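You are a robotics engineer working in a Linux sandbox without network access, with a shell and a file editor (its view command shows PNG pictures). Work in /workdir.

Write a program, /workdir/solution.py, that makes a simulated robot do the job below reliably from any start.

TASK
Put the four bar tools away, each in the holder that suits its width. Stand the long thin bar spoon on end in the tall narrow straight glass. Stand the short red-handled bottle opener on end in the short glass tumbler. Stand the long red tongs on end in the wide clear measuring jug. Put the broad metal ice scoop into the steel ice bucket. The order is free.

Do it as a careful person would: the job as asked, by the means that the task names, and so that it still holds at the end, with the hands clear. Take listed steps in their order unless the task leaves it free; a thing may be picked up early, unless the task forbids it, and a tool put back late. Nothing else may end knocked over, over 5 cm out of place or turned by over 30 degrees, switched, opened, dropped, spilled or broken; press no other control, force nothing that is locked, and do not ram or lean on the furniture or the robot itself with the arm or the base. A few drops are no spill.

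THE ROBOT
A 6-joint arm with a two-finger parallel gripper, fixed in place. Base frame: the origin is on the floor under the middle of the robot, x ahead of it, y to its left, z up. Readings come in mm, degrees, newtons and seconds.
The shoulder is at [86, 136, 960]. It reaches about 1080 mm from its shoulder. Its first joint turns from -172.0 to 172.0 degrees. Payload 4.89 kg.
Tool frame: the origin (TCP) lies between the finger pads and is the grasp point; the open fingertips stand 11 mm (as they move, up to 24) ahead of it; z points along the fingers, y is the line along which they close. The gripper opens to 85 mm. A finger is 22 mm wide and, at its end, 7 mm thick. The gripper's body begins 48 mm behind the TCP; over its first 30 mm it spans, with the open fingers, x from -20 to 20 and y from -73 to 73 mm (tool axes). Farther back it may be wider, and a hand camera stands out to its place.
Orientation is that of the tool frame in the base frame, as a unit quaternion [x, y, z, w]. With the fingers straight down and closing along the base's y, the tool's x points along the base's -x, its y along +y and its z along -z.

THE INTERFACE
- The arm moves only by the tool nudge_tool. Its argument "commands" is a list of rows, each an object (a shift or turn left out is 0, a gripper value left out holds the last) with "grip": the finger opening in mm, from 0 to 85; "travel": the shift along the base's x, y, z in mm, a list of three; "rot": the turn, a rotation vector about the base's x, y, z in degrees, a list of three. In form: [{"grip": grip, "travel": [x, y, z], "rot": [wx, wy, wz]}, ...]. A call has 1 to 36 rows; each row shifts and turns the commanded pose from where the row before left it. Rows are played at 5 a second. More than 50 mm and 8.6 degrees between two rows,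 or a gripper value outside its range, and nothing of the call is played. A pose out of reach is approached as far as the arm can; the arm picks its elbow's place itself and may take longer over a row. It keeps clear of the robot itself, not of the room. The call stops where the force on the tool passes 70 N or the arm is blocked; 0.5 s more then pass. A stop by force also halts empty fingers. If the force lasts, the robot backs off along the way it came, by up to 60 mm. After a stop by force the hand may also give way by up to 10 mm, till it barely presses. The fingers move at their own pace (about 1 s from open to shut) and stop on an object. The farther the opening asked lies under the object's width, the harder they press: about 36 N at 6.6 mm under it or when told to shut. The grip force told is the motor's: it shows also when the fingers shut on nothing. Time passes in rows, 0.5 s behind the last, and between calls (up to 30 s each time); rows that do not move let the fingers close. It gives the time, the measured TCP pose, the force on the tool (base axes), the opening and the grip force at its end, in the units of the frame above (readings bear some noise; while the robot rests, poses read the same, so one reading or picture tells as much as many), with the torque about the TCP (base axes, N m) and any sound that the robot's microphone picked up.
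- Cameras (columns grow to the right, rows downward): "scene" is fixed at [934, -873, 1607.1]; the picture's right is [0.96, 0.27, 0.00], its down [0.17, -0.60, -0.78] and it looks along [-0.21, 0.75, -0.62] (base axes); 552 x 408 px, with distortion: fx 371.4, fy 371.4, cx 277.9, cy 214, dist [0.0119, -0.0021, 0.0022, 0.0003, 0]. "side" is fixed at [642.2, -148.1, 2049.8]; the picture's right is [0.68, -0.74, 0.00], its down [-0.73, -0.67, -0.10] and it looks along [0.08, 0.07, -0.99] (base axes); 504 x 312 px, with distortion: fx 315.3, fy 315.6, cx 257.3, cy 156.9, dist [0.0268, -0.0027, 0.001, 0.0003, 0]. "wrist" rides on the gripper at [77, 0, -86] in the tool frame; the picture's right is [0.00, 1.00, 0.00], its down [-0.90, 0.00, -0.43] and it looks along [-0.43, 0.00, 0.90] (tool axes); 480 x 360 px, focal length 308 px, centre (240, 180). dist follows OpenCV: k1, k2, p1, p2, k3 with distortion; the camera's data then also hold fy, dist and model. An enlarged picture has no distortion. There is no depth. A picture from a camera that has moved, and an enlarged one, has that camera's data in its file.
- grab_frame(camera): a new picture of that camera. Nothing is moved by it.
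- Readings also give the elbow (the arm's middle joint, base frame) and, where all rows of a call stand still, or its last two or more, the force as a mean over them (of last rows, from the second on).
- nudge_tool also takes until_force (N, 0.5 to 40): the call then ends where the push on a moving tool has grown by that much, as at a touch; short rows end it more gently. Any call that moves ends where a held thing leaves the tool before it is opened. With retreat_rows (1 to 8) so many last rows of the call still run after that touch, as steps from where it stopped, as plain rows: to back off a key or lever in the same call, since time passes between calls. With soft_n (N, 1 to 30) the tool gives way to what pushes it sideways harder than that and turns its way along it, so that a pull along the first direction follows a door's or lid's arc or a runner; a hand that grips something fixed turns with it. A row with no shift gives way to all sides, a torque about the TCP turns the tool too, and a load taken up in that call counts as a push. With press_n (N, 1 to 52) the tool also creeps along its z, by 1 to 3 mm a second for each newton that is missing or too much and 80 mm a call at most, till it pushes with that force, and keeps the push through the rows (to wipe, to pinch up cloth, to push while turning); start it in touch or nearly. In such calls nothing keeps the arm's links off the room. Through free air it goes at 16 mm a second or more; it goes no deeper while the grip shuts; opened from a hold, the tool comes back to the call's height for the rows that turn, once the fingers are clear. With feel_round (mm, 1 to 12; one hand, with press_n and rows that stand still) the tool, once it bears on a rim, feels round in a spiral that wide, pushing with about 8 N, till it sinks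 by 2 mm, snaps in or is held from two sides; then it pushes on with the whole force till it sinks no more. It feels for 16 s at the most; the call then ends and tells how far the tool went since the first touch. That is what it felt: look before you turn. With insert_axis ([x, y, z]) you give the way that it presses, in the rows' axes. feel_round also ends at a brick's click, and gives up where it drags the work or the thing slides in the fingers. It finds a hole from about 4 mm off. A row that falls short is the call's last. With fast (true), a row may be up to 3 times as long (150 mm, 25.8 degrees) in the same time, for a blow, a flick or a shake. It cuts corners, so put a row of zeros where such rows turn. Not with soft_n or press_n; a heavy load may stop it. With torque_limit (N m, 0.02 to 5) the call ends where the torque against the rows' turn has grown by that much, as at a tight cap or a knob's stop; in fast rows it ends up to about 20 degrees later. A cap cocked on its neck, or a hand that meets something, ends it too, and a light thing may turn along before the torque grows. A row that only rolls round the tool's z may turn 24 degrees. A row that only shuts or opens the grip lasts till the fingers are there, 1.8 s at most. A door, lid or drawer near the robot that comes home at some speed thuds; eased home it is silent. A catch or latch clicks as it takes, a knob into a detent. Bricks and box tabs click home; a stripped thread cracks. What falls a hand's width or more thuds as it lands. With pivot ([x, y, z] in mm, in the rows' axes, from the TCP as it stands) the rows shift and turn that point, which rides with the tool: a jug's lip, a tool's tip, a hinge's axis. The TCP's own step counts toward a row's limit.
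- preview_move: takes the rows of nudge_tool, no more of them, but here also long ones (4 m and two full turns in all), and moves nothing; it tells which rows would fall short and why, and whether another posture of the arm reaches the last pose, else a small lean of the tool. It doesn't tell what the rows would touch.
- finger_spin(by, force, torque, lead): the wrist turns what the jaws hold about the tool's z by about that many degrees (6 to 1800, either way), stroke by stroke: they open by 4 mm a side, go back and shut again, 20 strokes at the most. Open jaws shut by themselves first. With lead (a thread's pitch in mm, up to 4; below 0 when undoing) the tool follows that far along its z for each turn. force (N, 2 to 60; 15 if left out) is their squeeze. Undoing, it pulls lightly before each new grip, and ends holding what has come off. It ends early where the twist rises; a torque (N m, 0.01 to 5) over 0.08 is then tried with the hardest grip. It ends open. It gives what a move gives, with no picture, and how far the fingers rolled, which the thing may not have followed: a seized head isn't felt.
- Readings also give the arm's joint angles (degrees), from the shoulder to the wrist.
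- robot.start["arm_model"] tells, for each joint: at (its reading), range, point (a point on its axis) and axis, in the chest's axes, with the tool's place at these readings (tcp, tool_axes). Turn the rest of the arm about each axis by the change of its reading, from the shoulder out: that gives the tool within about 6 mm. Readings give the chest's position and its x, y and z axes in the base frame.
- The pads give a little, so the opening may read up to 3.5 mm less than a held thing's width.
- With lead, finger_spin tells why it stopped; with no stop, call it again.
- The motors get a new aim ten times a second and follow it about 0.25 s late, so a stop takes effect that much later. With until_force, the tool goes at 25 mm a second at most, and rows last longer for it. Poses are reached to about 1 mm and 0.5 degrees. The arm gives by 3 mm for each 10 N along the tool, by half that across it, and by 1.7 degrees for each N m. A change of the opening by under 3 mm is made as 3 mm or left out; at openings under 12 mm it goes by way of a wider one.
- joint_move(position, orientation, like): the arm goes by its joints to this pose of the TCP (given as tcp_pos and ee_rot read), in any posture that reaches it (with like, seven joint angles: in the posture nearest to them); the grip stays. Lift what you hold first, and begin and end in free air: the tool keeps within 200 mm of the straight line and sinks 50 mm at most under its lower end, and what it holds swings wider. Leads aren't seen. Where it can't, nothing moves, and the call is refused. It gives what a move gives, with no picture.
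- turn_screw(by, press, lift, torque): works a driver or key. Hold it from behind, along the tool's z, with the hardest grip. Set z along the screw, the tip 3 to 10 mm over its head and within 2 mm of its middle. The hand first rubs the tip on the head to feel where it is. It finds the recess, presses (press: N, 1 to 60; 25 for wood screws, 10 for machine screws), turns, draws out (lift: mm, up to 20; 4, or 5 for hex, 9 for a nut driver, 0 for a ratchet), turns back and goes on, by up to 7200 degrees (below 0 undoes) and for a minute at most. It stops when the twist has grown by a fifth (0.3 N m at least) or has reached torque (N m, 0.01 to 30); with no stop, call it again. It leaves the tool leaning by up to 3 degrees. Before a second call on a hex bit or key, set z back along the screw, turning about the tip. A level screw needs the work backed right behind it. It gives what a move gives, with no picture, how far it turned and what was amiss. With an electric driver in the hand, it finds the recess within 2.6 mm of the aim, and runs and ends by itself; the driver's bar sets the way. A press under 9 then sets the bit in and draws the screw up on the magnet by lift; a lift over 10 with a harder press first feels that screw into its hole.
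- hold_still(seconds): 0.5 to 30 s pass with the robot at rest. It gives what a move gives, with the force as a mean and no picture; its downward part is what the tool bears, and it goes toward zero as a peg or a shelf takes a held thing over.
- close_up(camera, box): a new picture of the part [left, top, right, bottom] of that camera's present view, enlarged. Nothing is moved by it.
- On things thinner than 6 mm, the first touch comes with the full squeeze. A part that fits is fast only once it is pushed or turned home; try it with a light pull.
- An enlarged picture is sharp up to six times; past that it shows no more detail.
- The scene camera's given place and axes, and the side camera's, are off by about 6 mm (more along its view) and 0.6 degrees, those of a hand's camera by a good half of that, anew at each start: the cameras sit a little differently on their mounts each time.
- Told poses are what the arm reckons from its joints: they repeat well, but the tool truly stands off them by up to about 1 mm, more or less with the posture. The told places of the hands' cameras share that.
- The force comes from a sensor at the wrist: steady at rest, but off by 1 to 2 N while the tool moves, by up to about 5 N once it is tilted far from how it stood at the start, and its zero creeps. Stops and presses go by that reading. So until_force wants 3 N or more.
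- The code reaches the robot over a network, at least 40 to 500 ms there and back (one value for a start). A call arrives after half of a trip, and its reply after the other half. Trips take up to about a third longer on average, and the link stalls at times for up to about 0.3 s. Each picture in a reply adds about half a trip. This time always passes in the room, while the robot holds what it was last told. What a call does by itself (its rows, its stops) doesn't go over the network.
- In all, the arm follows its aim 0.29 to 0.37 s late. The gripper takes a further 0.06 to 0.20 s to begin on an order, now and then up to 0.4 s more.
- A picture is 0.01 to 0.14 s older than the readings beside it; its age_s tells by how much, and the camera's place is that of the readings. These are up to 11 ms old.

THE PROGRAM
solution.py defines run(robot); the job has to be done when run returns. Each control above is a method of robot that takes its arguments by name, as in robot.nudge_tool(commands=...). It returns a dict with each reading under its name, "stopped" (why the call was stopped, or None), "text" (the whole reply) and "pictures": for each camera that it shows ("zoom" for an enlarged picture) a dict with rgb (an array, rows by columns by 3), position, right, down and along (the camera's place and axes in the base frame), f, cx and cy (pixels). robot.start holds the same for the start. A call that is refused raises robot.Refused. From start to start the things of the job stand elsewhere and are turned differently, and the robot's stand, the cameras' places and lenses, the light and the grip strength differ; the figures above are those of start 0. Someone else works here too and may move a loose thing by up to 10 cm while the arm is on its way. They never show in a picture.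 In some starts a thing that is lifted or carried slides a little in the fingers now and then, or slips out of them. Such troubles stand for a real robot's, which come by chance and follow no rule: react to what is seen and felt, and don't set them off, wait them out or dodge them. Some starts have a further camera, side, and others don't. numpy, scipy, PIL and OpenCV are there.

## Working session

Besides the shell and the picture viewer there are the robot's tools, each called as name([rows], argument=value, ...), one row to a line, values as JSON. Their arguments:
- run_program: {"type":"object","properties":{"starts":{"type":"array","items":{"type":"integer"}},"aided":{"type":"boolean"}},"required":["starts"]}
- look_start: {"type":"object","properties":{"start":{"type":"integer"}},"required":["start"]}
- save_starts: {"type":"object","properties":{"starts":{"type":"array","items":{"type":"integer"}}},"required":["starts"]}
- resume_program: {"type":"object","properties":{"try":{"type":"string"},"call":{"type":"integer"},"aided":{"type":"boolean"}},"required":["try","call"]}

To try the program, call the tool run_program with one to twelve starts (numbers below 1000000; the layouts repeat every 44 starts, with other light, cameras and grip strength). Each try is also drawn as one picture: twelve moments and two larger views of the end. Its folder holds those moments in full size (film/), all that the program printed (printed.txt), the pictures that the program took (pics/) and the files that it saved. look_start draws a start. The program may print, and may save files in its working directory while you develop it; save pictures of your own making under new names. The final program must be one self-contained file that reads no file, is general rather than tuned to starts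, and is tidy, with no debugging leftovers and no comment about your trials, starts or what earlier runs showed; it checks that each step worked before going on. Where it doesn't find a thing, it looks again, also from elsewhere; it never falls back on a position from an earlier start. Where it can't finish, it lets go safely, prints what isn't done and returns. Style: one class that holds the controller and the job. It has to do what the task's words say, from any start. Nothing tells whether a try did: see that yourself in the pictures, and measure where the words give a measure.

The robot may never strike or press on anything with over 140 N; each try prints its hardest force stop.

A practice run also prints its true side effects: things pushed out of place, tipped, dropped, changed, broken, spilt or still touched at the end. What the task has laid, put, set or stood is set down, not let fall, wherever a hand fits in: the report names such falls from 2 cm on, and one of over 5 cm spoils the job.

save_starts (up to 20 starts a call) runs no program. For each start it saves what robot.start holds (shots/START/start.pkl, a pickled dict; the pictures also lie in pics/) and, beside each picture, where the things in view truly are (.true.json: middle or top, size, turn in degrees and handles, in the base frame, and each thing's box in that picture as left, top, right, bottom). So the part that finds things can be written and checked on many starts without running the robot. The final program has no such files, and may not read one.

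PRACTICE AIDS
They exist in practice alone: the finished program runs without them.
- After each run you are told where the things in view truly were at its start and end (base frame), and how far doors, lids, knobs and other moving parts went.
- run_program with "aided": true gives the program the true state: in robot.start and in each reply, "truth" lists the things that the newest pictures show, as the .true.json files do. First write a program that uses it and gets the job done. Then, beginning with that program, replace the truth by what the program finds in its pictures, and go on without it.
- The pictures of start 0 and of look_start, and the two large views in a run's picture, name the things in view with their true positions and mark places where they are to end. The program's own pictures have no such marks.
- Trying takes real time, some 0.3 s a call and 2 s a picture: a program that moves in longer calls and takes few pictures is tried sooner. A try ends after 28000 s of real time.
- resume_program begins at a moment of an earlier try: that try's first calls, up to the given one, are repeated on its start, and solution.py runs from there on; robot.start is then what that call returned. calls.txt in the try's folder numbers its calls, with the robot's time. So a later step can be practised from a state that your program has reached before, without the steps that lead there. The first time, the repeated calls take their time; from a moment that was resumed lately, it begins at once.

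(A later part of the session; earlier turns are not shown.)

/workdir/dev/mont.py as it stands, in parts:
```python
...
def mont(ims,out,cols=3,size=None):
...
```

run_program(starts=[199,200,201,202,203,204,205,207,208,210,211,212])

```text
start 199: the program ran to its end; ended at 349 s after 202 calls; force stops 0; side effects: none; picture: runs/024_start199/film.png
truly, at the start (base frame, mm): bar spoon middle [755.0, -185.0, 854.0], turned 90.0 degrees; tall glass middle [914.0, -368.0, 925.0], turned 15.0 degrees; bottle opener middle [614.0, -140.0, 862.0], turned -22.0 degrees; tumbler middle [665.0, -252.0, 896.0], turned 19.0 degrees; tongs middle [507.0, 64.0, 865.0], turned -140.0 degrees; measuring jug middle [934.0, 126.0, 922.0], turned 36.0 degrees; ice scoop middle [497.0, 311.0, 871.0], turned 120.0 degrees; ice bucket middle [811.0, 404.0, 945.0], turned 83.0 degrees
truly, at the end (base frame, mm): bar spoon middle [888.0, -376.0, 999.0], turned 18.0 degrees; tall glass middle [914.0, -368.0, 925.0], turned 15.0 degrees; bottle opener middle [663.0, -260.0, 923.0], turned 70.0 degrees; tumbler middle [665.0, -252.0, 896.0], turned 19.0 degrees; tongs middle [879.0, 98.0, 986.0], turned -4.0 degrees; measuring jug middle [934.0, 126.0, 922.0], turned 36.0 degrees; ice scoop middle [835.0, 445.0, 962.0], turned 62.0 degrees; ice bucket middle [811.0, 404.0, 945.0], turned 83.0 degrees; ice bucket handle middle [874.0, 395.0, 1017.0], turned to 93.0 degrees (shut 93.0, open -93.0); gantry gin push bar middle [1123.0, 340.0, 1019.0], slid to -0.0 (shut 0.0, open 12.0); gantry whisky push bar middle [1123.0, 185.0, 1019.0], slid to -0.0 (shut 0.0, open 12.0)
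truly, parts that move: ice bucket handle turns from 93 (shut) to -93 (open) degrees: 93 at the start, 93 to 93 on the way, 93 at the end; sugar syrup pump slides from 0 (shut) to 18 (open) mm: -0 at the start, -0 to -0 on the way, -0 at the end; lime cordial pump slides from 0 (shut) to 18 (open) mm: -0 at the start, -0 to -0 on the way, -0 at the end; gantry gin push bar slides from 0 (shut) to 12 (open) mm: -0 at the start, -0 to -0 on the way, -0 at the end; gantry whisky push bar slides from 0 (shut) to 12 (open) mm: -0 at the start, -0 to -0 on the way, -0 at the end; gantry curacao push bar slides from 0 (shut) to 12 (open) mm: -0 at the start, -0 to -0 on the way, -0 at the end

start 200: the program ran to its end; ended at 350 s after 175 calls; force stops 0; side effects: none; picture: runs/024_start200/film.png
truly, at the start (base frame, mm): bar spoon middle [636.0, -414.0, 854.0], turned 57.0 degrees; tall glass middle [909.0, -347.0, 925.0], turned 171.0 degrees; bottle opener middle [598.0, -167.0, 862.0], turned 121.0 degrees; tumbler middle [812.0, -187.0, 896.0], turned -161.0 degrees; tongs middle [615.0, 78.0, 865.0], turned 76.0 degrees; measuring jug middle [1047.0, 32.0, 922.0], turned -177.0 degrees; ice scoop middle [629.0, 446.0, 871.0], turned -90.0 degrees; ice bucket middle [817.0, 272.0, 945.0], turned 77.0 degrees
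truly, at the end (base frame, mm): bar spoon middle [935.0, -350.0, 1000.0], turned -180.0 degrees; tall glass middle [909.0, -347.0, 925.0], turned 171.0 degrees; bottle opener middle [815.0, -179.0, 923.0], turned -107.0 degrees; tumbler middle [812.0, -187.0, 896.0], turned -161.0 degrees; tongs middle [1021.0, 16.0, 988.0], turned -7.0 degrees; measuring jug middle [1047.0, 32.0, 922.0], turned -177.0 degrees; ice scoop middle [803.0, 247.0, 948.0], turned -127.0 degrees; ice bucket middle [817.0, 271.0, 945.0], turned 77.0 degrees; ice bucket handle middle [878.0, 256.0, 1017.0], turned to 93.0 degrees (shut 93.0, open -93.0); gantry whisky push bar middle [1173.0, 235.0, 1019.0], slid to -0.0 (shut 0.0, open 12.0); gantry curacao push bar middle [1174.0, 80.0, 1019.0], slid to -0.0 (shut 0.0, open 12.0); gantry gin push bar middle [1173.0, 390.0, 1019.0], slid to -0.0 (shut 0.0, open 12.0)
truly, parts that move: ice bucket handle turns from 93 (shut) to -93 (open) degrees: 93 at the start, 93 to 93 on the way, 93 at the end; sugar syrup pump slides from 0 (shut) to 18 (open) mm: -0 at the start, -0 to -0 on the way, -0 at the end; lime cordial pump slides from 0 (shut) to 18 (open) mm: -0 at the start, -0 to -0 on the way, -0 at the end; gantry curacao push bar slides from 0 (shut) to 12 (open) mm: -0 at the start, -0 to -0 on the way, -0 at the end; gantry whisky push bar slides from 0 (shut) to 12 (open) mm: -0 at the start, -0 to -0 on the way, -0 at the end; gantry gin push bar slides from 0 (shut) to 12 (open) mm: -0 at the start, -0 to -0 on the way, -0 at the end

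start 201: the program ran to its end; ended at 361 s after 183 calls; force stops 0; side effects: none; picture: runs/024_start201/film.png
truly, at the start (base frame, mm): bar spoon middle [629.0, -317.0, 854.0], turned -125.0 degrees; tall glass middle [942.0, -123.0, 925.0], turned 40.0 degrees; bottle opener middle [477.0, 22.0, 862.0], turned 156.0 degrees; tumbler middle [709.0, -23.0, 896.0], turned 171.0 degrees; tongs middle [535.0, 172.0, 865.0], turned 0.0 degrees; measuring jug middle [960.0, 146.0, 922.0], turned -56.0 degrees; ice scoop middle [519.0, 431.0, 871.0], turned -5.0 degrees; ice bucket middle [981.0, 440.0, 945.0], turned -136.0 degrees
truly, at the end (base frame, mm): bar spoon middle [918.0, -110.0, 1006.0], turned -19.0 degrees; tall glass middle [942.0, -123.0, 925.0], turned 40.0 degrees; bottle opener middle [706.0, -31.0, 923.0], turned 68.0 degrees; tumbler middle [709.0, -23.0, 896.0], turned 171.0 degrees; tongs middle [922.0, 138.0, 990.0], turned 36.0 degrees; measuring jug middle [960.0, 146.0, 922.0], turned -56.0 degrees; ice scoop middle [957.0, 416.0, 950.0], turned -140.0 degrees; ice bucket middle [981.0, 439.0, 945.0], turned -136.0 degrees; ice bucket handle middle [937.0, 486.0, 1017.0], turned to 93.0 degrees (shut 93.0, open -93.0); gantry gin push bar middle [1073.0, 390.0, 1019.0], slid to -0.0 (shut 0.0, open 12.0); gantry whisky push bar middle [1073.0, 235.0, 1019.0], slid to -0.0 (shut 0.0, open 12.0); gantry curacao push bar middle [1074.0, 80.0, 1019.0], slid to -0.0 (shut 0.0, open 12.0)
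truly, parts that move: sugar syrup pump slides from 0 (shut) to 18 (open) mm: -0 at the start, -0 to -0 on the way, -0 at the end; bar power switch turns from 0 (shut) to 90 (open) degrees: 90 at the start, 90 to 90 on the way, 90 at the end; gantry curacao push bar slides from 0 (shut) to 12 (open) mm: -0 at the start, -0 to -0 on the way, -0 at the end; gantry whisky push bar slides from 0 (shut) to 12 (open) mm: -0 at the start, -0 to -0 on the way, -0 at the end; ice bucket handle turns from 93 (shut) to -93 (open) degrees: 93 at the start, 93 to 93 on the way, 93 at the end; gantry gin push bar slides from 0 (shut) to 12 (open) mm: -0 at the start, -0 to -0 on the way, -0 at the end; lime cordial pump slides from 0 (shut) to 18 (open) mm: -0 at the start, -0 to -0 on the way, -0 at the end

start 202: the program ran to its end; ended at 493 s after 272 calls; force stops 0; side effects: none; picture: runs/024_start202/film.png
truly, at the start (base frame, mm): bar spoon middle [517.0, -91.0, 854.0], turned 148.0 degrees; tall glass middle [681.0, -345.0, 925.0], turned -62.0 degrees; bottle opener middle [767.0, 7.0, 862.0], turned 112.0 degrees; tumbler middle [897.0, -32.0, 896.0], turned -64.0 degrees; tongs middle [627.0, 205.0, 865.0], turned -138.0 degrees; measuring jug middle [969.0, 228.0, 922.0], turned -135.0 degrees; ice scoop middle [522.0, 440.0, 871.0], turned -110.0 degrees; ice bucket middle [889.0, 469.0, 945.0], turned 82.0 degrees
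truly, at the end (base frame, mm): bar spoon middle [693.0, -368.0, 999.0], turned 117.0 degrees; tall glass middle [681.0, -345.0, 925.0], turned -62.0 degrees; bottle opener middle [905.0, -34.0, 923.0], turned 156.0 degrees; tumbler middle [897.0, -32.0, 896.0], turned -64.0 degrees; tongs middle [940.0, 230.0, 986.0], turned -4.0 degrees; measuring jug middle [969.0, 229.0, 922.0], turned -135.0 degrees; ice scoop middle [854.0, 467.0, 951.0], turned -180.0 degrees; ice bucket middle [888.0, 469.0, 945.0], turned 82.0 degrees; ice bucket handle middle [951.0, 459.0, 1017.0], turned to 93.0 degrees (shut 93.0, open -93.0); gantry gin push bar middle [1123.0, 390.0, 1019.0], slid to -0.0 (shut 0.0, open 12.0); gantry whisky push bar middle [1123.0, 235.0, 1019.0], slid to -0.0 (shut 0.0, open 12.0)
truly, parts that move: ice bucket handle turns from 93 (shut) to -93 (open) degrees: 93 at the start, 93 to 93 on the way, 93 at the end; sugar syrup pump slides from 0 (shut) to 18 (open) mm: -0 at the start, -0 to -0 on the way, -0 at the end; gantry curacao push bar slides from 0 (shut) to 12 (open) mm: -0 at the start, -0 to -0 on the way, -0 at the end; lime cordial pump slides from 0 (shut) to 18 (open) mm: -0 at the start, -0 to -0 on the way, -0 at the end; gantry whisky push bar slides from 0 (shut) to 12 (open) mm: -0 at the start, -0 to -0 on the way, -0 at the end; gantry gin push bar slides from 0 (shut) to 12 (open) mm: -0 at the start, -0 to -0 on the way, -0 at the end; bar power switch turns from 0 (shut) to 90 (open) degrees: 90 at the start, 90 to 90 on the way, 90 at the end
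Setback: the ice scoop slipped out of the fingers.
Setback: the tongs slipped out of the fingers.

start 203: the program ran to its end; ended at 447 s after 245 calls; force stops 0; side effects: none; picture: runs/024_start203/film.png
truly, at the start (base frame, mm): bar spoon middle [576.0, -421.0, 854.0], turned 133.0 degrees; tall glass middle [788.0, -397.0, 925.0], turned -104.0 degrees; bottle opener middle [656.0, -78.0, 862.0], turned 120.0 degrees; tumbler middle [1013.0, -168.0, 896.0], turned -109.0 degrees; tongs middle [637.0, -222.0, 865.0], turned 179.0 degrees; measuring jug middle [900.0, 154.0, 922.0], turned 70.0 degrees; ice scoop middle [571.0, 250.0, 871.0], turned -103.0 degrees; ice bucket middle [770.0, 385.0, 945.0], turned 177.0 degrees
truly, at the end (base frame, mm): bar spoon middle [814.0, -397.0, 999.0], turned -177.0 degrees; tall glass middle [788.0, -397.0, 925.0], turned -104.0 degrees; bottle opener middle [989.0, -167.0, 928.0], turned 15.0 degrees; tumbler middle [1013.0, -168.0, 896.0], turned -109.0 degrees; tongs middle [866.0, 170.0, 987.0], turned -61.0 degrees; measuring jug middle [903.0, 156.0, 922.0], turned 71.0 degrees; ice scoop middle [752.0, 353.0, 951.0], turned -120.0 degrees; ice bucket middle [770.0, 384.0, 945.0], turned 177.0 degrees; ice bucket handle middle [774.0, 448.0, 1017.0], turned to 93.0 degrees (shut 93.0, open -93.0); gantry gin push bar middle [1123.0, 340.0, 1019.0], slid to -0.0 (shut 0.0, open 12.0); gantry whisky push bar middle [1123.0, 185.0, 1019.0], slid to -0.0 (shut 0.0, open 12.0)
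truly, parts that move: ice bucket handle turns from 93 (shut) to -93 (open) degrees: 93 at the start, 93 to 93 on the way, 93 at the end; sugar syrup pump slides from 0 (shut) to 18 (open) mm: -0 at the start, -0 to -0 on the way, -0 at the end; lime cordial pump slides from 0 (shut) to 18 (open) mm: -0 at the start, -0 to -0 on the way, -0 at the end; gantry curacao push bar slides from 0 (shut) to 12 (open) mm: -0 at the start, -0 to -0 on the way, -0 at the end; gantry whisky push bar slides from 0 (shut) to 12 (open) mm: -0 at the start, -0 to -0 on the way, -0 at the end; gantry gin push bar slides from 0 (shut) to 12 (open) mm: -0 at the start, -0 to -0 on the way, -0 at the end
Setback: the tongs slipped out of the fingers.

start 204: the program ran to its end; ended at 339 s after 184 calls; force stops 0; side effects: none; picture: runs/024_start204/film.png
truly, at the start (base frame, mm): bar spoon middle [650.0, -543.0, 854.0], turned 0.0 degrees; tall glass middle [973.0, -492.0, 925.0], turned -107.0 degrees; bottle opener middle [550.0, -466.0, 862.0], turned 168.0 degrees; tumbler middle [768.0, -380.0, 896.0], turned 123.0 degrees; tongs middle [602.0, -233.0, 865.0], turned 17.0 degrees; measuring jug middle [928.0, -247.0, 922.0], turned -89.0 degrees; ice scoop middle [573.0, 58.0, 871.0], turned -14.0 degrees; ice bucket middle [1014.0, -5.0, 945.0], turned 26.0 degrees
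truly, at the end (base frame, mm): bar spoon middle [951.0, -477.0, 1001.0], turned -41.0 degrees; tall glass middle [973.0, -492.0, 925.0], turned -107.0 degrees; bottle opener middle [770.0, -372.0, 923.0], turned -110.0 degrees; tumbler middle [768.0, -380.0, 896.0], turned 123.0 degrees; tongs middle [890.0, -217.0, 986.0], turned -37.0 degrees; measuring jug middle [928.0, -247.0, 922.0], turned -89.0 degrees; ice scoop middle [979.0, -13.0, 951.0], turned -173.0 degrees; ice bucket middle [1014.0, -5.0, 945.0], turned 26.0 degrees; ice bucket handle middle [1041.0, -63.0, 1017.0], turned to 93.0 degrees (shut 93.0, open -93.0); gantry curacao push bar middle [1174.0, -20.0, 1019.0], slid to -0.0 (shut 0.0, open 12.0); gantry whisky push bar middle [1173.0, 135.0, 1019.0], slid to -0.0 (shut 0.0, open 12.0); sugar syrup pump middle [1169.0, -250.0, 1040.0], slid to -0.0 (shut 0.0, open 18.0); gantry gin push bar middle [1173.0, 290.0, 1019.0], slid to -0.0 (shut 0.0, open 12.0); sugar syrup jar middle [1190.0, -250.0, 932.0], turned -90.0 degrees
truly, parts that move: ice bucket handle turns from 93 (shut) to -93 (open) degrees: 93 at the start, 93 to 93 on the way, 93 at the end; gantry curacao push bar slides from 0 (shut) to 12 (open) mm: -0 at the start, -0 to -0 on the way, -0 at the end; gantry whisky push bar slides from 0 (shut) to 12 (open) mm: -0 at the start, -0 to -0 on the way, -0 at the end; sugar syrup pump slides from 0 (shut) to 18 (open) mm: -0 at the start, -0 to -0 on the way, -0 at the end; gantry gin push bar slides from 0 (shut) to 12 (open) mm: -0 at the start, -0 to -0 on the way, -0 at the end; lime cordial pump slides from 0 (shut) to 18 (open) mm: -0 at the start, -0 to -0 on the way, -0 at the end

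start 205: the program ran to its end; ended at 329 s after 187 calls; force stops 0; side effects: none; picture: runs/024_start205/film.png
truly, at the start (base frame, mm): bar spoon middle [711.0, -145.0, 854.0], turned -178.0 degrees; tall glass middle [994.0, -473.0, 925.0], turned -126.0 degrees; bottle opener middle [541.0, -280.0, 862.0], turned -52.0 degrees; tumbler middle [940.0, -279.0, 896.0], turned -141.0 degrees; tongs middle [733.0, -5.0, 865.0], turned 19.0 degrees; measuring jug middle [1027.0, 79.0, 922.0], turned -55.0 degrees; ice scoop middle [585.0, 220.0, 871.0], turned -132.0 degrees; ice bucket middle [825.0, 335.0, 945.0], turned -72.0 degrees
truly, at the end (base frame, mm): bar spoon middle [970.0, -461.0, 1000.0], turned -28.0 degrees; tall glass middle [994.0, -473.0, 925.0], turned -126.0 degrees; bottle opener middle [944.0, -286.0, 923.0], turned 115.0 degrees; tumbler middle [940.0, -279.0, 896.0], turned -141.0 degrees; tongs middle [977.0, 86.0, 986.0], turned -8.0 degrees; measuring jug middle [1027.0, 79.0, 922.0], turned -55.0 degrees; ice scoop middle [830.0, 385.0, 962.0], turned 87.0 degrees; ice bucket middle [825.0, 335.0, 945.0], turned -72.0 degrees; ice bucket handle middle [764.0, 317.0, 1017.0], turned to 93.0 degrees (shut 93.0, open -93.0); gantry gin push bar middle [1123.0, 290.0, 1019.0], slid to -0.0 (shut 0.0, open 12.0); gantry whisky push bar middle [1123.0, 135.0, 1019.0], slid to -0.0 (shut 0.0, open 12.0)
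truly, parts that move: ice bucket handle turns from 93 (shut) to -93 (open) degrees: 93 at the start, 93 to 93 on the way, 93 at the end; bar power switch turns from 0 (shut) to 90 (open) degrees: 90 at the start, 90 to 90 on the way, 90 at the end; sugar syrup pump slides from 0 (shut) to 18 (open) mm: -0 at the start, -0 to -0 on the way, -0 at the end; lime cordial pump slides from 0 (shut) to 18 (open) mm: -0 at the start, -0 to -0 on the way, -0 at the end; gantry curacao push bar slides from 0 (shut) to 12 (open) mm: -0 at the start, -0 to -0 on the way, -0 at the end; gantry whisky push bar slides from 0 (shut) to 12 (open) mm: -0 at the start, -0 to -0 on the way, -0 at the end; gantry gin push bar slides from 0 (shut) to 12 (open) mm: -0 at the start, -0 to -0 on the way, -0 at the end

start 207: the program ran to its end; ended at 426 s after 228 calls; force stops 0; side effects: none; picture: runs/024_start207/film.png
truly, at the start (base frame, mm): bar spoon middle [427.0, -320.0, 854.0], turned 139.0 degrees; tall glass middle [908.0, -330.0, 925.0], turned -33.0 degrees; bottle opener middle [408.0, -83.0, 862.0], turned -11.0 degrees; tumbler middle [734.0, -241.0, 896.0], turned -14.0 degrees; tongs middle [581.0, -29.0, 865.0], turned -82.0 degrees; measuring jug middle [786.0, 14.0, 922.0], turned 28.0 degrees; ice scoop middle [536.0, 357.0, 871.0], turned -103.0 degrees; ice bucket middle [897.0, 333.0, 945.0], turned -25.0 degrees
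truly, at the end (base frame, mm): bar spoon middle [881.0, -329.0, 1000.0], turned -1.0 degrees; tall glass middle [908.0, -330.0, 925.0], turned -33.0 degrees; bottle opener middle [733.0, -233.0, 923.0], turned -91.0 degrees; tumbler middle [734.0, -241.0, 896.0], turned -14.0 degrees; tongs middle [735.0, 19.0, 987.0], turned -33.0 degrees; measuring jug middle [786.0, 14.0, 922.0], turned 28.0 degrees; ice scoop middle [864.0, 323.0, 951.0], turned -170.0 degrees; ice bucket middle [896.0, 333.0, 945.0], turned -24.0 degrees; ice bucket handle middle [869.0, 275.0, 1017.0], turned to 93.0 degrees (shut 93.0, open -93.0); gantry whisky push bar middle [1023.0, 285.0, 1019.0], slid to -0.0 (shut 0.0, open 12.0); gantry gin push bar middle [1023.0, 440.0, 1019.0], slid to -0.0 (shut 0.0, open 12.0); gantry curacao push bar middle [1024.0, 130.0, 1019.0], slid to -0.0 (shut 0.0, open 12.0)
truly, parts that move: ice bucket handle turns from 93 (shut) to -93 (open) degrees: 93 at the start, 93 to 93 on the way, 93 at the end; gantry curacao push bar slides from 0 (shut) to 12 (open) mm: -0 at the start, -0 to -0 on the way, -0 at the end; sugar syrup pump slides from 0 (shut) to 18 (open) mm: -0 at the start, -0 to -0 on the way, -0 at the end; lime cordial pump slides from 0 (shut) to 18 (open) mm: -0 at the start, -0 to -0 on the way, -0 at the end; bar power switch turns from 0 (shut) to 90 (open) degrees: 90 at the start, 90 to 90 on the way, 90 at the end; gantry whisky push bar slides from 0 (shut) to 12 (open) mm: -0 at the start, -0 to -0 on the way, -0 at the end; gantry gin push bar slides from 0 (shut) to 12 (open) mm: -0 at the start, -0 to -0 on the way, -0 at the end
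Setback: the bottle opener slipped out of the fingers.

start 208: the program ran to its end; ended at 676 s after 338 calls; force stops 0; side effects: none; picture: runs/024_start208/film.png
truly, at the start (base frame, mm): bar spoon middle [583.0, -436.0, 854.0], turned -1.0 degrees; tall glass middle [912.0, -404.0, 925.0], turned -154.0 degrees; bottle opener middle [692.0, -224.0, 862.0], turned -147.0 degrees; tumbler middle [1020.0, -388.0, 896.0], turned 167.0 degrees; tongs middle [636.0, -66.0, 865.0], turned 6.0 degrees; measuring jug middle [886.0, -207.0, 922.0], turned 111.0 degrees; ice scoop middle [682.0, 223.0, 871.0], turned -3.0 degrees; ice bucket middle [983.0, 329.0, 945.0], turned 145.0 degrees
truly, at the end (base frame, mm): bar spoon middle [936.0, -414.0, 999.0], turned 157.0 degrees; tall glass middle [912.0, -404.0, 925.0], turned -154.0 degrees; bottle opener middle [1015.0, -377.0, 921.0], turned -69.0 degrees; tumbler middle [1020.0, -388.0, 896.0], turned 167.0 degrees; tongs middle [849.0, -226.0, 987.0], turned 30.0 degrees; measuring jug middle [886.0, -207.0, 922.0], turned 111.0 degrees; ice scoop middle [949.0, 325.0, 950.0], turned -174.0 degrees; ice bucket middle [983.0, 329.0, 945.0], turned 145.0 degrees; ice bucket handle middle [1020.0, 380.0, 1017.0], turned to 93.0 degrees (shut 93.0, open -93.0); gantry gin push bar middle [1173.0, 340.0, 1019.0], slid to -0.0 (shut 0.0, open 12.0); gantry whisky push bar middle [1173.0, 185.0, 1019.0], slid to -0.0 (shut 0.0, open 12.0); gantry curacao push bar middle [1174.0, 30.0, 1019.0], slid to -0.0 (shut 0.0, open 12.0)
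truly, parts that move: sugar syrup pump slides from 0 (shut) to 18 (open) mm: -0 at the start, -0 to -0 on the way, -0 at the end; bar power switch turns from 0 (shut) to 90 (open) degrees: 90 at the start, 90 to 90 on the way, 90 at the end; lime cordial pump slides from 0 (shut) to 18 (open) mm: -0 at the start, -0 to -0 on the way, -0 at the end; gantry curacao push bar slides from 0 (shut) to 12 (open) mm: -0 at the start, -0 to -0 on the way, -0 at the end; ice bucket handle turns from 93 (shut) to -93 (open) degrees: 93 at the start, 93 to 93 on the way, 93 at the end; gantry whisky push bar slides from 0 (shut) to 12 (open) mm: -0 at the start, -0 to -0 on the way, -0 at the end; gantry gin push bar slides from 0 (shut) to 12 (open) mm: -0 at the start, -0 to -0 on the way, -0 at the end
Setback: the bottle opener is not where it was seen.
Setback: the ice scoop slipped out of the fingers.
Setback: the tongs slipped out of the fingers.

start 210: the program ran to its end; ended at 498 s after 240 calls; force stops 0; side effects: none; picture: runs/024_start210/film.png
truly, at the start (base frame, mm): bar spoon middle [622.0, -343.0, 854.0], turned 74.0 degrees; tall glass middle [906.0, -388.0, 925.0], turned 15.0 degrees; bottle opener middle [475.0, 41.0, 862.0], turned -105.0 degrees; tumbler middle [722.0, -116.0, 896.0], turned 98.0 degrees; tongs middle [648.0, 128.0, 865.0], turned 77.0 degrees; measuring jug middle [871.0, 50.0, 922.0], turned 175.0 degrees; ice scoop middle [707.0, 463.0, 871.0], turned -84.0 degrees; ice bucket middle [890.0, 451.0, 945.0], turned 83.0 degrees
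truly, at the end (base frame, mm): bar spoon middle [872.0, -388.0, 994.0], turned 180.0 degrees; tall glass middle [906.0, -388.0, 925.0], turned 15.0 degrees; bottle opener middle [726.0, -124.0, 923.0], turned 128.0 degrees; tumbler middle [722.0, -116.0, 896.0], turned 98.0 degrees; tongs middle [843.0, 51.0, 987.0], turned -29.0 degrees; measuring jug middle [871.0, 50.0, 922.0], turned 175.0 degrees; ice scoop middle [858.0, 445.0, 950.0], turned -174.0 degrees; ice bucket middle [889.0, 451.0, 945.0], turned 84.0 degrees; ice bucket handle middle [953.0, 443.0, 1017.0], turned to 93.0 degrees (shut 93.0, open -93.0); gantry gin push bar middle [1073.0, 390.0, 1019.0], slid to -0.0 (shut 0.0, open 12.0); gantry whisky push bar middle [1073.0, 235.0, 1019.0], slid to -0.0 (shut 0.0, open 12.0)
truly, parts that move: ice bucket handle turns from 93 (shut) to -93 (open) degrees: 93 at the start, 93 to 93 on the way, 93 at the end; sugar syrup pump slides from 0 (shut) to 18 (open) mm: -0 at the start, -0 to -0 on the way, -0 at the end; lime cordial pump slides from 0 (shut) to 18 (open) mm: -0 at the start, -0 to -0 on the way, -0 at the end; gantry curacao push bar slides from 0 (shut) to 12 (open) mm: -0 at the start, -0 to -0 on the way, -0 at the end; gantry gin push bar slides from 0 (shut) to 12 (open) mm: -0 at the start, -0 to -0 on the way, -0 at the end; gantry whisky push bar slides from 0 (shut) to 12 (open) mm: -0 at the start, -0 to -0 on the way, -0 at the end; bar power switch turns from 0 (shut) to 90 (open) degrees: 90 at the start, 90 to 90 on the way, 90 at the end
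Setback: the bar spoon slipped out of the fingers.

start 211: the program ran to its end; ended at 323 s after 187 calls; force stops 0; side effects: none; picture: runs/024_start211/film.png
truly, at the start (base frame, mm): bar spoon middle [761.0, -225.0, 854.0], turned 84.0 degrees; tall glass middle [955.0, -410.0, 925.0], turned -49.0 degrees; bottle opener middle [610.0, -83.0, 862.0], turned -167.0 degrees; tumbler middle [856.0, -227.0, 896.0], turned 43.0 degrees; tongs middle [580.0, 34.0, 865.0], turned 0.0 degrees; measuring jug middle [879.0, 49.0, 922.0], turned -71.0 degrees; ice scoop middle [535.0, 253.0, 871.0], turned -101.0 degrees; ice bucket middle [859.0, 373.0, 945.0], turned -48.0 degrees
truly, at the end (base frame, mm): bar spoon middle [928.0, -411.0, 999.0], turned 2.0 degrees; tall glass middle [955.0, -410.0, 925.0], turned -49.0 degrees; bottle opener middle [860.0, -234.0, 923.0], turned 118.0 degrees; tumbler middle [856.0, -227.0, 896.0], turned 43.0 degrees; tongs middle [894.0, 27.0, 987.0], turned 131.0 degrees; measuring jug middle [879.0, 49.0, 922.0], turned -70.0 degrees; ice scoop middle [890.0, 406.0, 960.0], turned 49.0 degrees; ice bucket middle [859.0, 373.0, 945.0], turned -48.0 degrees; ice bucket handle middle [811.0, 331.0, 1017.0], turned to 93.0 degrees (shut 93.0, open -93.0); gantry gin push bar middle [1073.0, 340.0, 1019.0], slid to -0.0 (shut 0.0, open 12.0); gantry whisky push bar middle [1073.0, 185.0, 1019.0], slid to -0.0 (shut 0.0, open 12.0); gantry curacao push bar middle [1074.0, 30.0, 1019.0], slid to -0.0 (shut 0.0, open 12.0)
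truly, parts that move: ice bucket handle turns from 93 (shut) to -93 (open) degrees: 93 at the start, 93 to 93 on the way, 93 at the end; gantry curacao push bar slides from 0 (shut) to 12 (open) mm: -0 at the start, -0 to -0 on the way, -0 at the end; sugar syrup pump slides from 0 (shut) to 18 (open) mm: -0 at the start, -0 to -0 on the way, -0 at the end; lime cordial pump slides from 0 (shut) to 18 (open) mm: -0 at the start, -0 to -0 on the way, -0 at the end; gantry whisky push bar slides from 0 (shut) to 12 (open) mm: -0 at the start, -0 to -0 on the way, -0 at the end; gantry gin push bar slides from 0 (shut) to 12 (open) mm: -0 at the start, -0 to -0 on the way, -0 at the end

start 212: the program ran to its end; ended at 709 s after 364 calls; force stops 0; side effects: none; picture: runs/024_start212/film.png
truly, at the start (base frame, mm): bar spoon middle [561.0, -500.0, 854.0], turned 122.0 degrees; tall glass middle [787.0, -407.0, 925.0], turned -34.0 degrees; bottle opener middle [503.0, -259.0, 862.0], turned 141.0 degrees; tumbler middle [932.0, -362.0, 896.0], turned 49.0 degrees; tongs middle [710.0, -109.0, 865.0], turned 130.0 degrees; measuring jug middle [980.0, -88.0, 922.0], turned -168.0 degrees; ice scoop middle [583.0, 215.0, 871.0], turned -71.0 degrees; ice bucket middle [959.0, 321.0, 945.0], turned -137.0 degrees
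truly, at the end (base frame, mm): bar spoon middle [800.0, -430.0, 999.0], turned 118.0 degrees; tall glass middle [787.0, -407.0, 925.0], turned -34.0 degrees; bottle opener middle [939.0, -368.0, 923.0], turned 157.0 degrees; tumbler middle [932.0, -362.0, 896.0], turned 49.0 degrees; tongs middle [954.0, -94.0, 986.0], turned -3.0 degrees; measuring jug middle [980.0, -88.0, 922.0], turned -168.0 degrees; ice scoop middle [929.0, 301.0, 952.0], turned -152.0 degrees; ice bucket middle [959.0, 321.0, 945.0], turned -137.0 degrees; ice bucket handle middle [916.0, 368.0, 1017.0], turned to 93.0 degrees (shut 93.0, open -93.0); gantry gin push bar middle [1123.0, 290.0, 1019.0], slid to -0.0 (shut 0.0, open 12.0); gantry whisky push bar middle [1123.0, 135.0, 1019.0], slid to -0.0 (shut 0.0, open 12.0); gantry curacao push bar middle [1124.0, -20.0, 1019.0], slid to -0.0 (shut 0.0, open 12.0)
truly, parts that move: ice bucket handle turns from 93 (shut) to -93 (open) degrees: 93 at the start, 93 to 93 on the way, 93 at the end; bar power switch turns from 0 (shut) to 90 (open) degrees: 90 at the start, 90 to 90 on the way, 90 at the end; lime cordial pump slides from 0 (shut) to 18 (open) mm: -0 at the start, -0 to -0 on the way, -0 at the end; sugar syrup pump slides from 0 (shut) to 18 (open) mm: -0 at the start, -0 to -0 on the way, -0 at the end; gantry curacao push bar slides from 0 (shut) to 12 (open) mm: -0 at the start, -0 to -0 on the way, -0 at the end; gantry whisky push bar slides from 0 (shut) to 12 (open) mm: -0 at the start, -0 to -0 on the way, -0 at the end; gantry gin push bar slides from 0 (shut) to 12 (open) mm: -0 at the start, -0 to -0 on the way, -0 at the end
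Setback: the ice scoop slipped out of the fingers.
Setback: the ice scoop slipped out of the fingers.
Setback: the tongs slipped out of the fingers.
Setback: the bar spoon is not where it was seen.
```

View /workdir/runs/024_start210/film.png

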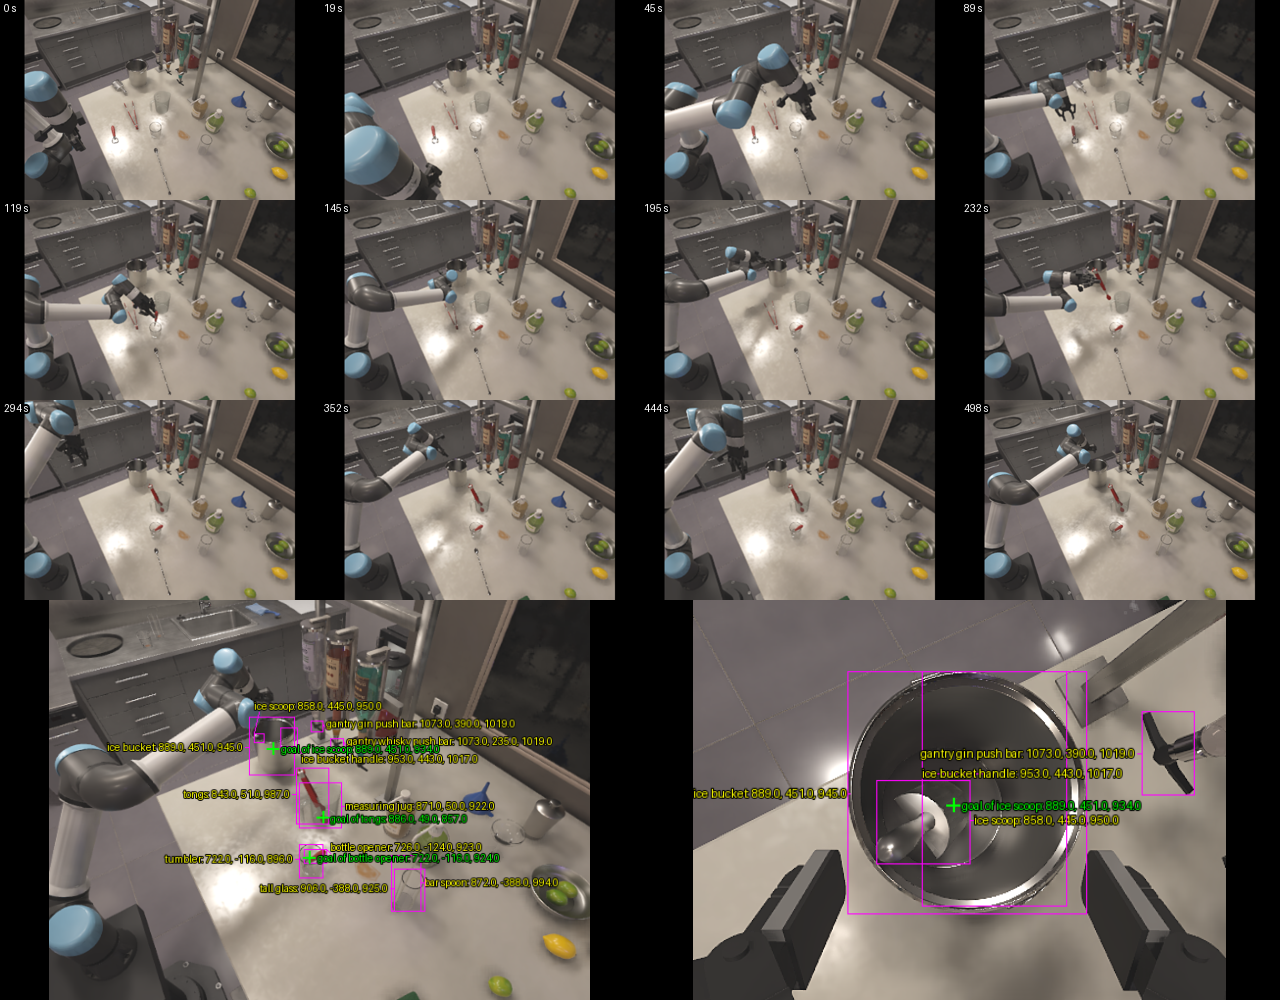

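```bash
cd /workdir/runs/024_start210; ls film; ls pics | tail -75 | grep png | tr '\n' ' '; sed -n 150,215p calls.txt | tr '\n' ';'; cat /workdir/dev/mont.py | head -30
```

```text
00_0s.png
01_19s.png
02_45s.png
03_89s.png
04_119s.png
05_145s.png
06_195s.png
07_232s.png
08_294s.png
09_352s.png
10_444s.png
11_498s.png
205_zoom.png 208_wrist.png 209_zoom.png 214_zoom.png 215_zoom.png 216_wrist.png 218_zoom.png 219_zoom.png 220_wrist.png 222_zoom.png 223_zoom.png 224_wrist.png 226_zoom.png 227_zoom.png 228_wrist.png 233_zoom.png 234_zoom.png 235_wrist.png 238_wrist.png 239_zoom.png 242_wrist.png 243_zoom.png 244_zoom.png 247_wrist.png 249_wrist.png 251_wrist.png 253_wrist.png 255_wrist.png 257_wrist.png 259_wrist.png 261_wrist.png 264_wrist.png 266_wrist.png 268_wrist.png 270_wrist.png 272_wrist.png 274_wrist.png 277_wrist.png 150 318.1 s nudge_tool;151 318.5 s grab_frame;152 321.5 s nudge_tool;153 321.9 s grab_frame;154 324.5 s nudge_tool;155 324.9 s grab_frame;156 327.8 s nudge_tool;157 328.1 s grab_frame;158 331.0 s nudge_tool;159 331.4 s grab_frame;160 334.2 s nudge_tool;161 334.6 s grab_frame;162 337.5 s nudge_tool;163 337.8 s grab_frame;164 340.5 s nudge_tool;165 340.9 s grab_frame;166 352.2 s nudge_tool;167 353.4 s nudge_tool;168 353.8 s grab_frame;169 362.8 s nudge_tool;170 371.1 s nudge_tool;171 373.4 s nudge_tool;172 373.9 s grab_frame;173 374.5 s close_up;174 380.5 s nudge_tool;175 383.9 s nudge_tool;176 384.3 s grab_frame;177 384.9 s close_up;178 388.0 s nudge_tool;179 390.0 s nudge_tool;180 395.8 s nudge_tool;181 396.2 s close_up;182 396.8 s close_up;183 397.5 s grab_frame;184 400.5 s nudge_tool;185 400.9 s close_up;186 401.5 s close_up;187 402.2 s grab_frame;188 404.6 s nudge_tool;189 404.9 s close_up;190 405.5 s close_up;191 406.2 s grab_frame;192 408.6 s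 nudge_tool;193 408.9 s close_up;194 409.5 s close_up;195 410.2 s grab_frame;196 411.9 s nudge_tool;197 419.1 s nudge_tool;198 422.7 s nudge_tool;199 423.1 s close_up;200 423.7 s close_up;201 424.4 s grab_frame;202 426.8 s nudge_tool;203 429.9 s nudge_tool;204 430.3 s grab_frame;205 430.9 s close_up;206 433.8 s nudge_tool;207 439.6 s nudge_tool;208 440.0 s grab_frame;209 440.5 s close_up;210 441.1 s close_up;211 444.2 s nudge_tool;212 444.6 s grab_frame;213 447.7 s nudge_tool;214 448.1 s grab_frame;215 451.1 s nudge_tool;import sys, cv2, numpy as np
def mont(ims,out,cols=3,size=None):
    ims=[cv2.imread(i) if isinstance(i,str) else i for i in ims]
    ims=[cv2.cvtColor(i,cv2.COLOR_GRAY2BGR) if i.ndim==2 else i for i in ims]
    if size: ims=[cv2.resize(i,(size,int(i.shape[0]*size/i.shape[1])),interpolation=cv2.INTER_AREA) for i in ims]
    h=max(i.shape[0] for i in ims); w=max(i.shape[1] for i in ims)
    rows=(len(ims)+cols-1)//cols
    M=np.zeros((rows*h,cols*w,3),np.uint8)
    for k,i in enumerate(ims): M[k//cols*h:k//cols*h+i.shape[0],k%cols*w:k%cols*w+i.shape[1]]=i
    cv2.imwrite(out,M)
if __name__=='__main__':
    mont(sys.argv[3:],sys.argv[1],int(sys.argv[2]))
```

```bash
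cd /workdir/runs/024_start210/pics; ls *.png | sed -n '105,135p' | tr '\n' ' '; python3 - <<'EOF'
import sys; sys.path.insert(0,'/workdir/dev'); sys.dont_write_bytecode=True
from mont import mont
mont(['205_zoom.png','208_wrist.png','209_zoom.png','214_zoom.png','226_zoom.png','228_wrist.png','233_zoom.png','238_wrist.png','239_zoom.png'],'/workdir/dev/m210.png',3,480)
EOF
```

```text
238_wrist.png 239_zoom.png 242_wrist.png 243_zoom.png 244_zoom.png 247_wrist.png 249_wrist.png 251_wrist.png 253_wrist.png 255_wrist.png 257_wrist.png 259_wrist.png 261_wrist.png 264_wrist.png 266_wrist.png 268_wrist.png 270_wrist.png 272_wrist.png 274_wrist.png 277_wrist.png 
```

View /workdir/dev/m210.png

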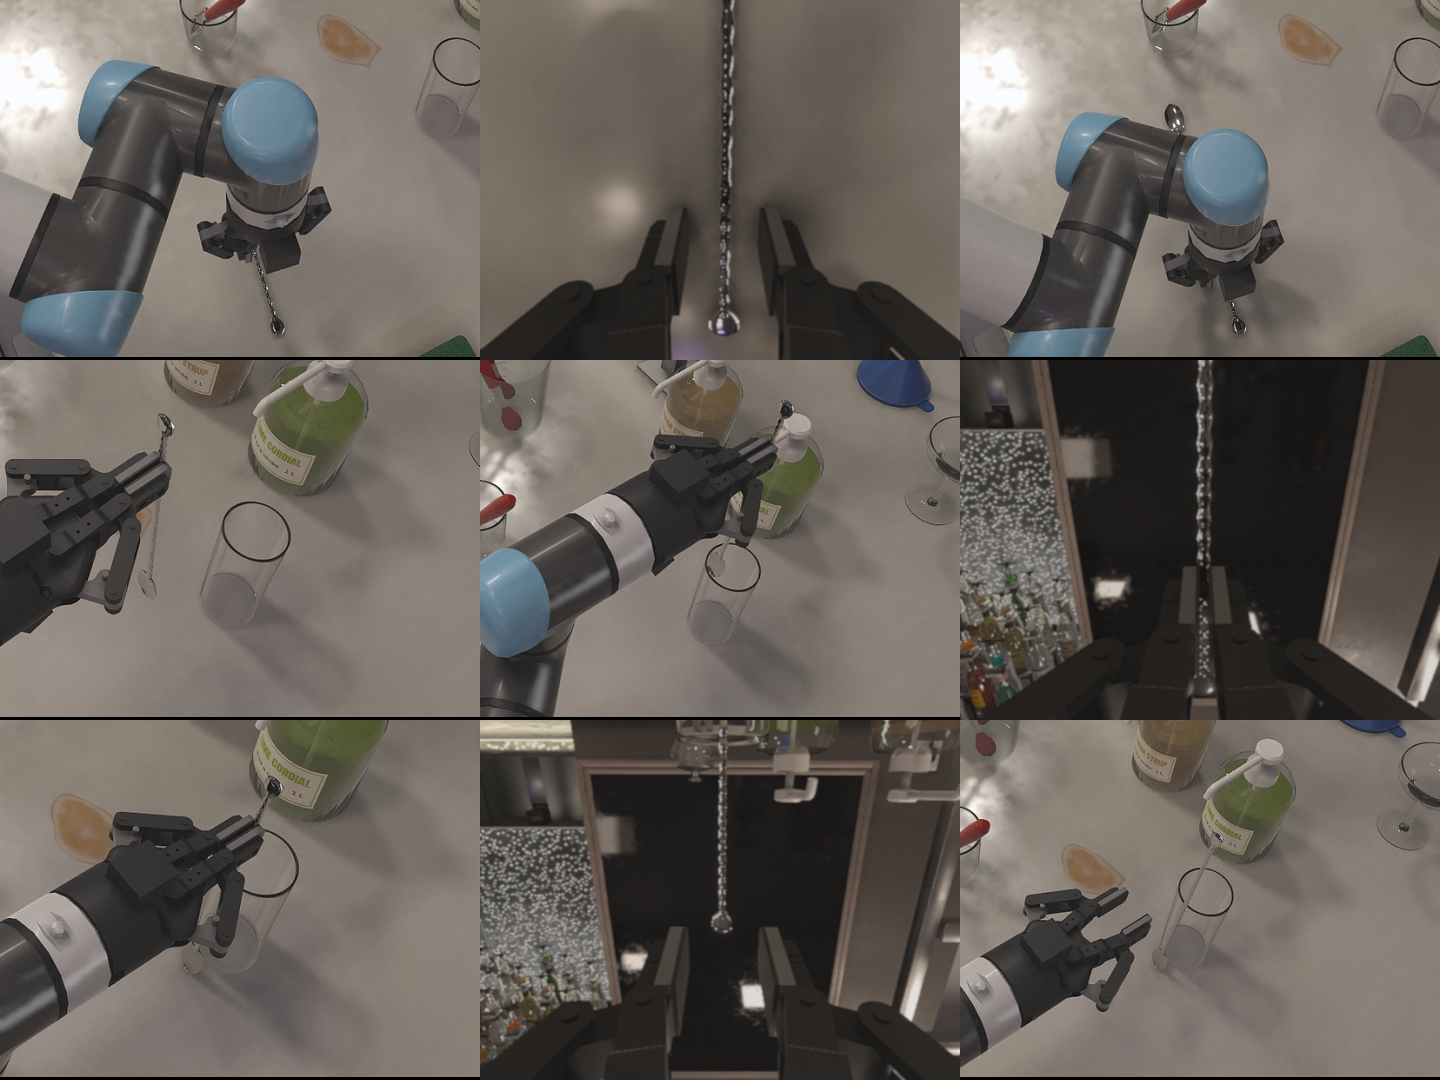

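```bash
cd /workdir/dev; cat t_pics.py; echo ----; cat lab.py; echo ----; cat p5_log.py; echo ---; cat ../runs/024_start210/pics/226_zoom.json; ls ../runs/024_start210/pics/*.png | sed -n '1,8p'
```

```text
import sys,json,glob,os,re
sys.path.insert(0,'/workdir/dev')
from common import *
exec(open('/workdir/solution.py').read())
def pic(path):
    d=json.load(open(path[:-4]+'.json')); d['rgb']=cv2.imread(path)[...,::-1].copy(); return d
def wrist(run,a,b):
    return [View(pic(p)) for p in sorted(glob.glob(f'/workdir/runs/{run}/pics/*_wrist.png')) if a<=int(os.path.basename(p)[:3])<=b]
class R: pass
r=R(); r.start=load(0)[0]
----
from common import *
import os,time
exec(open('/workdir/dev/p0_head.py').read()+open('/workdir/dev/p1_see.py').read()+open('/workdir/dev/p2_plan.py').read()+open('/workdir/dev/truthutil.py').read())
RUNS=[d for d in sorted(os.listdir('/workdir/runs')) if os.path.exists(f'/workdir/runs/{d}/data.pkl')]
NAME={t.name:t for t in TOOLS+HOLDERS}
def draw(view,outline,pose,im,s=1,col=(0,255,0)):
    L=np.linalg.inv(view.pose)@pose; c=carried(L,outline[:,:3]); t=outline[:,3:6]@L[:3,:3].T; n=np.cross(t,c)
    p=c+n*(outline[:,6]/np.sqrt(np.maximum((n*n).sum(1)-outline[:,6]**2,1)))[:,None]
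    u,v=view.pixels(*p.T)
    for a,b,o in zip(u,v,outline):
        cv2.circle(im,(int(((a+.5)*s-.5)*8),int(((b+.5)*s-.5)*8)),8,col if o[7] else ((255,255,0) if o[8]>0 else (0,128,255)),-1,cv2.LINE_AA,3)
    return u,v
def crop(view,outline,pose,size=300,extra=None):
    im=view.rgb.astype(np.uint8); u,v=draw(view,outline,pose,im.copy())
    c=np.array([(u.min()+u.max())/2,(v.min()+v.max())/2]); h=max(np.ptp(u),np.ptp(v))*.6+4; s=size/2/h
    S=int(np.ceil(s)); big=cv2.resize(im,None,fx=S,fy=S,interpolation=cv2.INTER_CUBIC)
    M=np.array([[s/S,0,size/2-(c[0]+.5)*s],[0,s/S,size/2-(c[1]+.5)*s]]); out=cv2.warpAffine(big,M,(size,size))
    for o,P,col in [(outline,pose,(0,255,0))]+(extra or []):
        u,v=draw(view,o,P,im.copy())
        for a,b,r in zip(u,v,o): cv2.circle(out,(int((size/2+(a-c[0])*s)*8),int((size/2+(b-c[1])*s)*8)),8,col if r[7] else ((255,255,0) if r[8:].max()>0 else (0,128,255)),-1,cv2.LINE_AA,3)
    return out
def corr(p): return rigid(Rotation.from_rotvec(np.radians(p[...,3:])).as_matrix(),p[...,:3])
class _R: pass
_r=_R(); _r.start=load(0)[0]; BOT=BarTidier(_r)
def mkview(s,c=np.eye(4),base=None):
    v=View(dec(s),c); v.camera=s['camera']; hand=placed_spheres(s['pose'],hand_spheres(s['opening']))
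    return v.without(hand[:10] if s['camera']=='wrist' else np.r_[hand,BOT.arm_spheres(BOT.joints(s['pose'])[0])])
_self={**pickle.load(open('/workdir/dev/self0.pkl','rb')),**pickle.load(open('/workdir/dev/self1.pkl','rb'))}
def evs(d):
    E=events(d)
    for e in E:
        if 'corrections' not in e: e['corrections']={c:_self[d,c] for c in('wrist','scene','side') if (d,c) in _self}; e['before']=e['where']; e['old']=True
    return E
def views(e,cams=('wrist','scene')): return [mkview(s,e['corrections'][s['camera']]) for s in e['shots'] if s['camera'] in cams]
RUNS=[d for d in RUNS if os.path.getsize(f'/workdir/runs/{d}/data.pkl')>0]
def offs(t,a,P):
    L=np.linalg.inv(P)@a; g=carried(L,np.array([[t.grips[0].places[0],0,0]]))[0]-[t.grips[0].places[0],0,0]; return f'{g[0]:.0f},{g[1]:.0f}'
----

import pickle,time,resource
EMPTY=0
NAME={t.name:t for t in TOOLS+HOLDERS}
def _wrap(f):
    def g(*a,**k):
        r=f(*a,**k); _scores.append(f"{f.__name__}({a[0].name[-5:]}) {r[1]:.2f}"); return r
    return g
_scores=[]
find,find_again,find_tumbled,find_leaning,find_held=map(_wrap,(find,find_again,find_tumbled,find_leaning,find_held))
class Spy:
    def __init__(s,robot,owner): s.r=robot; s.o=owner; s.start=robot.start; s.Refused=robot.Refused
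    def _seen(s,r):
        for t in r.get('truth') or []: s.o.see(t)
        return r
    def nudge_tool(s,**k): return s._seen(s.r.nudge_tool(**k))
    def _pic(s,r,cam,key):
        p=r['pictures'][key]; s.o.shots.append(dict(p,rgb=cv2.imencode('.png',p['rgb'])[1],camera=cam,pose=s.o.pose,opening=s.o.reading['grip_width'])); return s._seen(r)
    def grab_frame(s,camera): return s._pic(s.r.grab_frame(camera=camera),camera,camera)
    def close_up(s,camera,box): return s._pic(s.r.close_up(camera=camera,box=box),camera,'zoom')
class Logged(BarTidier):
    def __init__(self,robot):
        self.shots=[]; self.last={t['name']:t for t in robot.start.get('truth') or []}; self.data=open('data.pkl','wb')
        BarTidier.__init__(self,Spy(robot,self))
    def see(self,t):
        n=t['name']
        if n in self.last and not (self.held and self.held.name==n) and n in NAME:
            d=np.array(t['centre'])-self.last[n]['centre']
            if np.linalg.norm(d)>2.5: print(f"  MOVED {n} {d} to {t['centre']} yaw {self.last[n].get('yaw')}->{t.get('yaw')} tilt {t.get('tilt')}")
        self.last[n]=t
    def fixed_cameras(self):
        return BarTidier.fixed_cameras(self)[:1 if NO_SIDE else 2]
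    def nudge(self, rows, **options):
        try: return BarTidier.nudge(self, rows, **options)
        finally:
            r=self.reading; print(f"  {r['t']:.1f} {len(rows)}r {options.get('until_force','')} p{np.round(r['tcp_pos'])} F{r['contact_force']} g{r['grip_width']} {(r['stopped'] or '')[:40]}")
    def keep(self,tag,tool,before,note=''):
        print(f"# {self.reading['t']:.0f} {tag} {tool and tool.name[-5:]} {note} | {' '.join(_scores)}"); _scores.clear()
        pickle.dump(dict(tag=tag,tool=tool and tool.name,shots=self.shots,truth=dict(self.last),in_hand=self.in_hand,corrections=self.corrections,
            held=self.held and self.held.name,before={k.name:v for k,v in before.items()},where={k.name:v for k,v in self.where.items()},t=self.reading['t']),self.data); self.data.flush(); self.shots=[]
    def err(self,t):
        if t.name not in self.last or t not in self.where: return '-'
        p=place_of(t,self.where[t]); odd=f"[z{p[2]-COUNTER:.0f} p{np.degrees(p[4]):.0f} r{np.degrees(p[5]):.0f} tilt{self.last[t.name].get('tilt')}]" if abs(p[4])>1e-3 else ''
        return f"{apart(t,self.where[t],true_pose(t,self.last[t.name])):.0f}"+odd
    def survey(self):
        before=dict(self.where); done=[]
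        try: done=BarTidier.survey(self)
        finally: self.keep('survey',None,before,' '.join(t.name[-5:]+':'+('in' if t in done else self.err(t)) for t in HOLDERS+TOOLS)+f' mem{resource.getrusage(resource.RUSAGE_SELF).ru_maxrss//1024} cpu{time.process_time():.0f}')
        if not before and EMPTY:
            for t in TOOLS:
                self.travel(self.plan_look(t.holder)); find_leaning(t,self.without_rim([self.look('wrist')],t.holder),self.where[t.holder][:3,3]); self.keep('empty',t,self.where)
        return done
    def confirm(self,tool,tolerance):
        before=dict(self.where)
        try: BarTidier.confirm(self,tool,tolerance)
        finally: self.keep('pre' if tolerance==10 else 'landed',tool,before,f"shift {apart(tool,before[tool],self.where[tool]):.0f} err {self.err(tool)}")
    def pick(self,tool):
        BarTidier.pick(self,tool); G=np.linalg.inv(self.in_hand)
        print('==',tool.name,'u',G[0,3].round(),'a',np.degrees(np.arcsin(-G[0,2])).round(),'U' if G[0,0]<0 else 'L','lean',np.degrees(np.arcsin(self.pose[2,1])).round(),'family',tool.grips.index(self.grip),'w',self.opening)
    def watch_held_tool(self):
        before=dict(self.where); h=self.held.holder; r=BarTidier.watch_held_tool(self); e=''
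        if self.held.name in self.last:
            T=self.last[self.held.name]; c=carried(np.linalg.inv(self.pose@r),np.array([T['centre'],T['handles'][0]])); e=f"true c {c[0].round()} h {c[1].round()}"
        self.keep('held',self.held,before,f"tip shift {(r-self.in_hand)[:3,3].round()} holder {apart(h,before[h],self.where[h]):.0f} {e}"); return r
    def is_standing(self,tool,views):
        r=BarTidier.is_standing(self,tool,views)
        if len(views)<5: self.keep('after',tool,self.where,f'{r}')
        return r

def run(robot):
    Logged(robot).run()
---
{"position": [425.4, -632.4, 1855.3], "right": [0.8323, -0.5543, 0.0], "down": [-0.4194, -0.6297, -0.654], "along": [0.3625, 0.5443, -0.7565], "f": 937.9, "cx": 27.7, "cy": 39.8, "age_s": 0.077}../runs/024_start210/pics/000_scene.png
../runs/024_start210/pics/000_side.png
../runs/024_start210/pics/000_wrist.png
../runs/024_start210/pics/004_wrist.png
../runs/024_start210/pics/005_zoom.png
../runs/024_start210/pics/006_zoom.png
../runs/024_start210/pics/008_wrist.png
../runs/024_start210/pics/011_wrist.png
```

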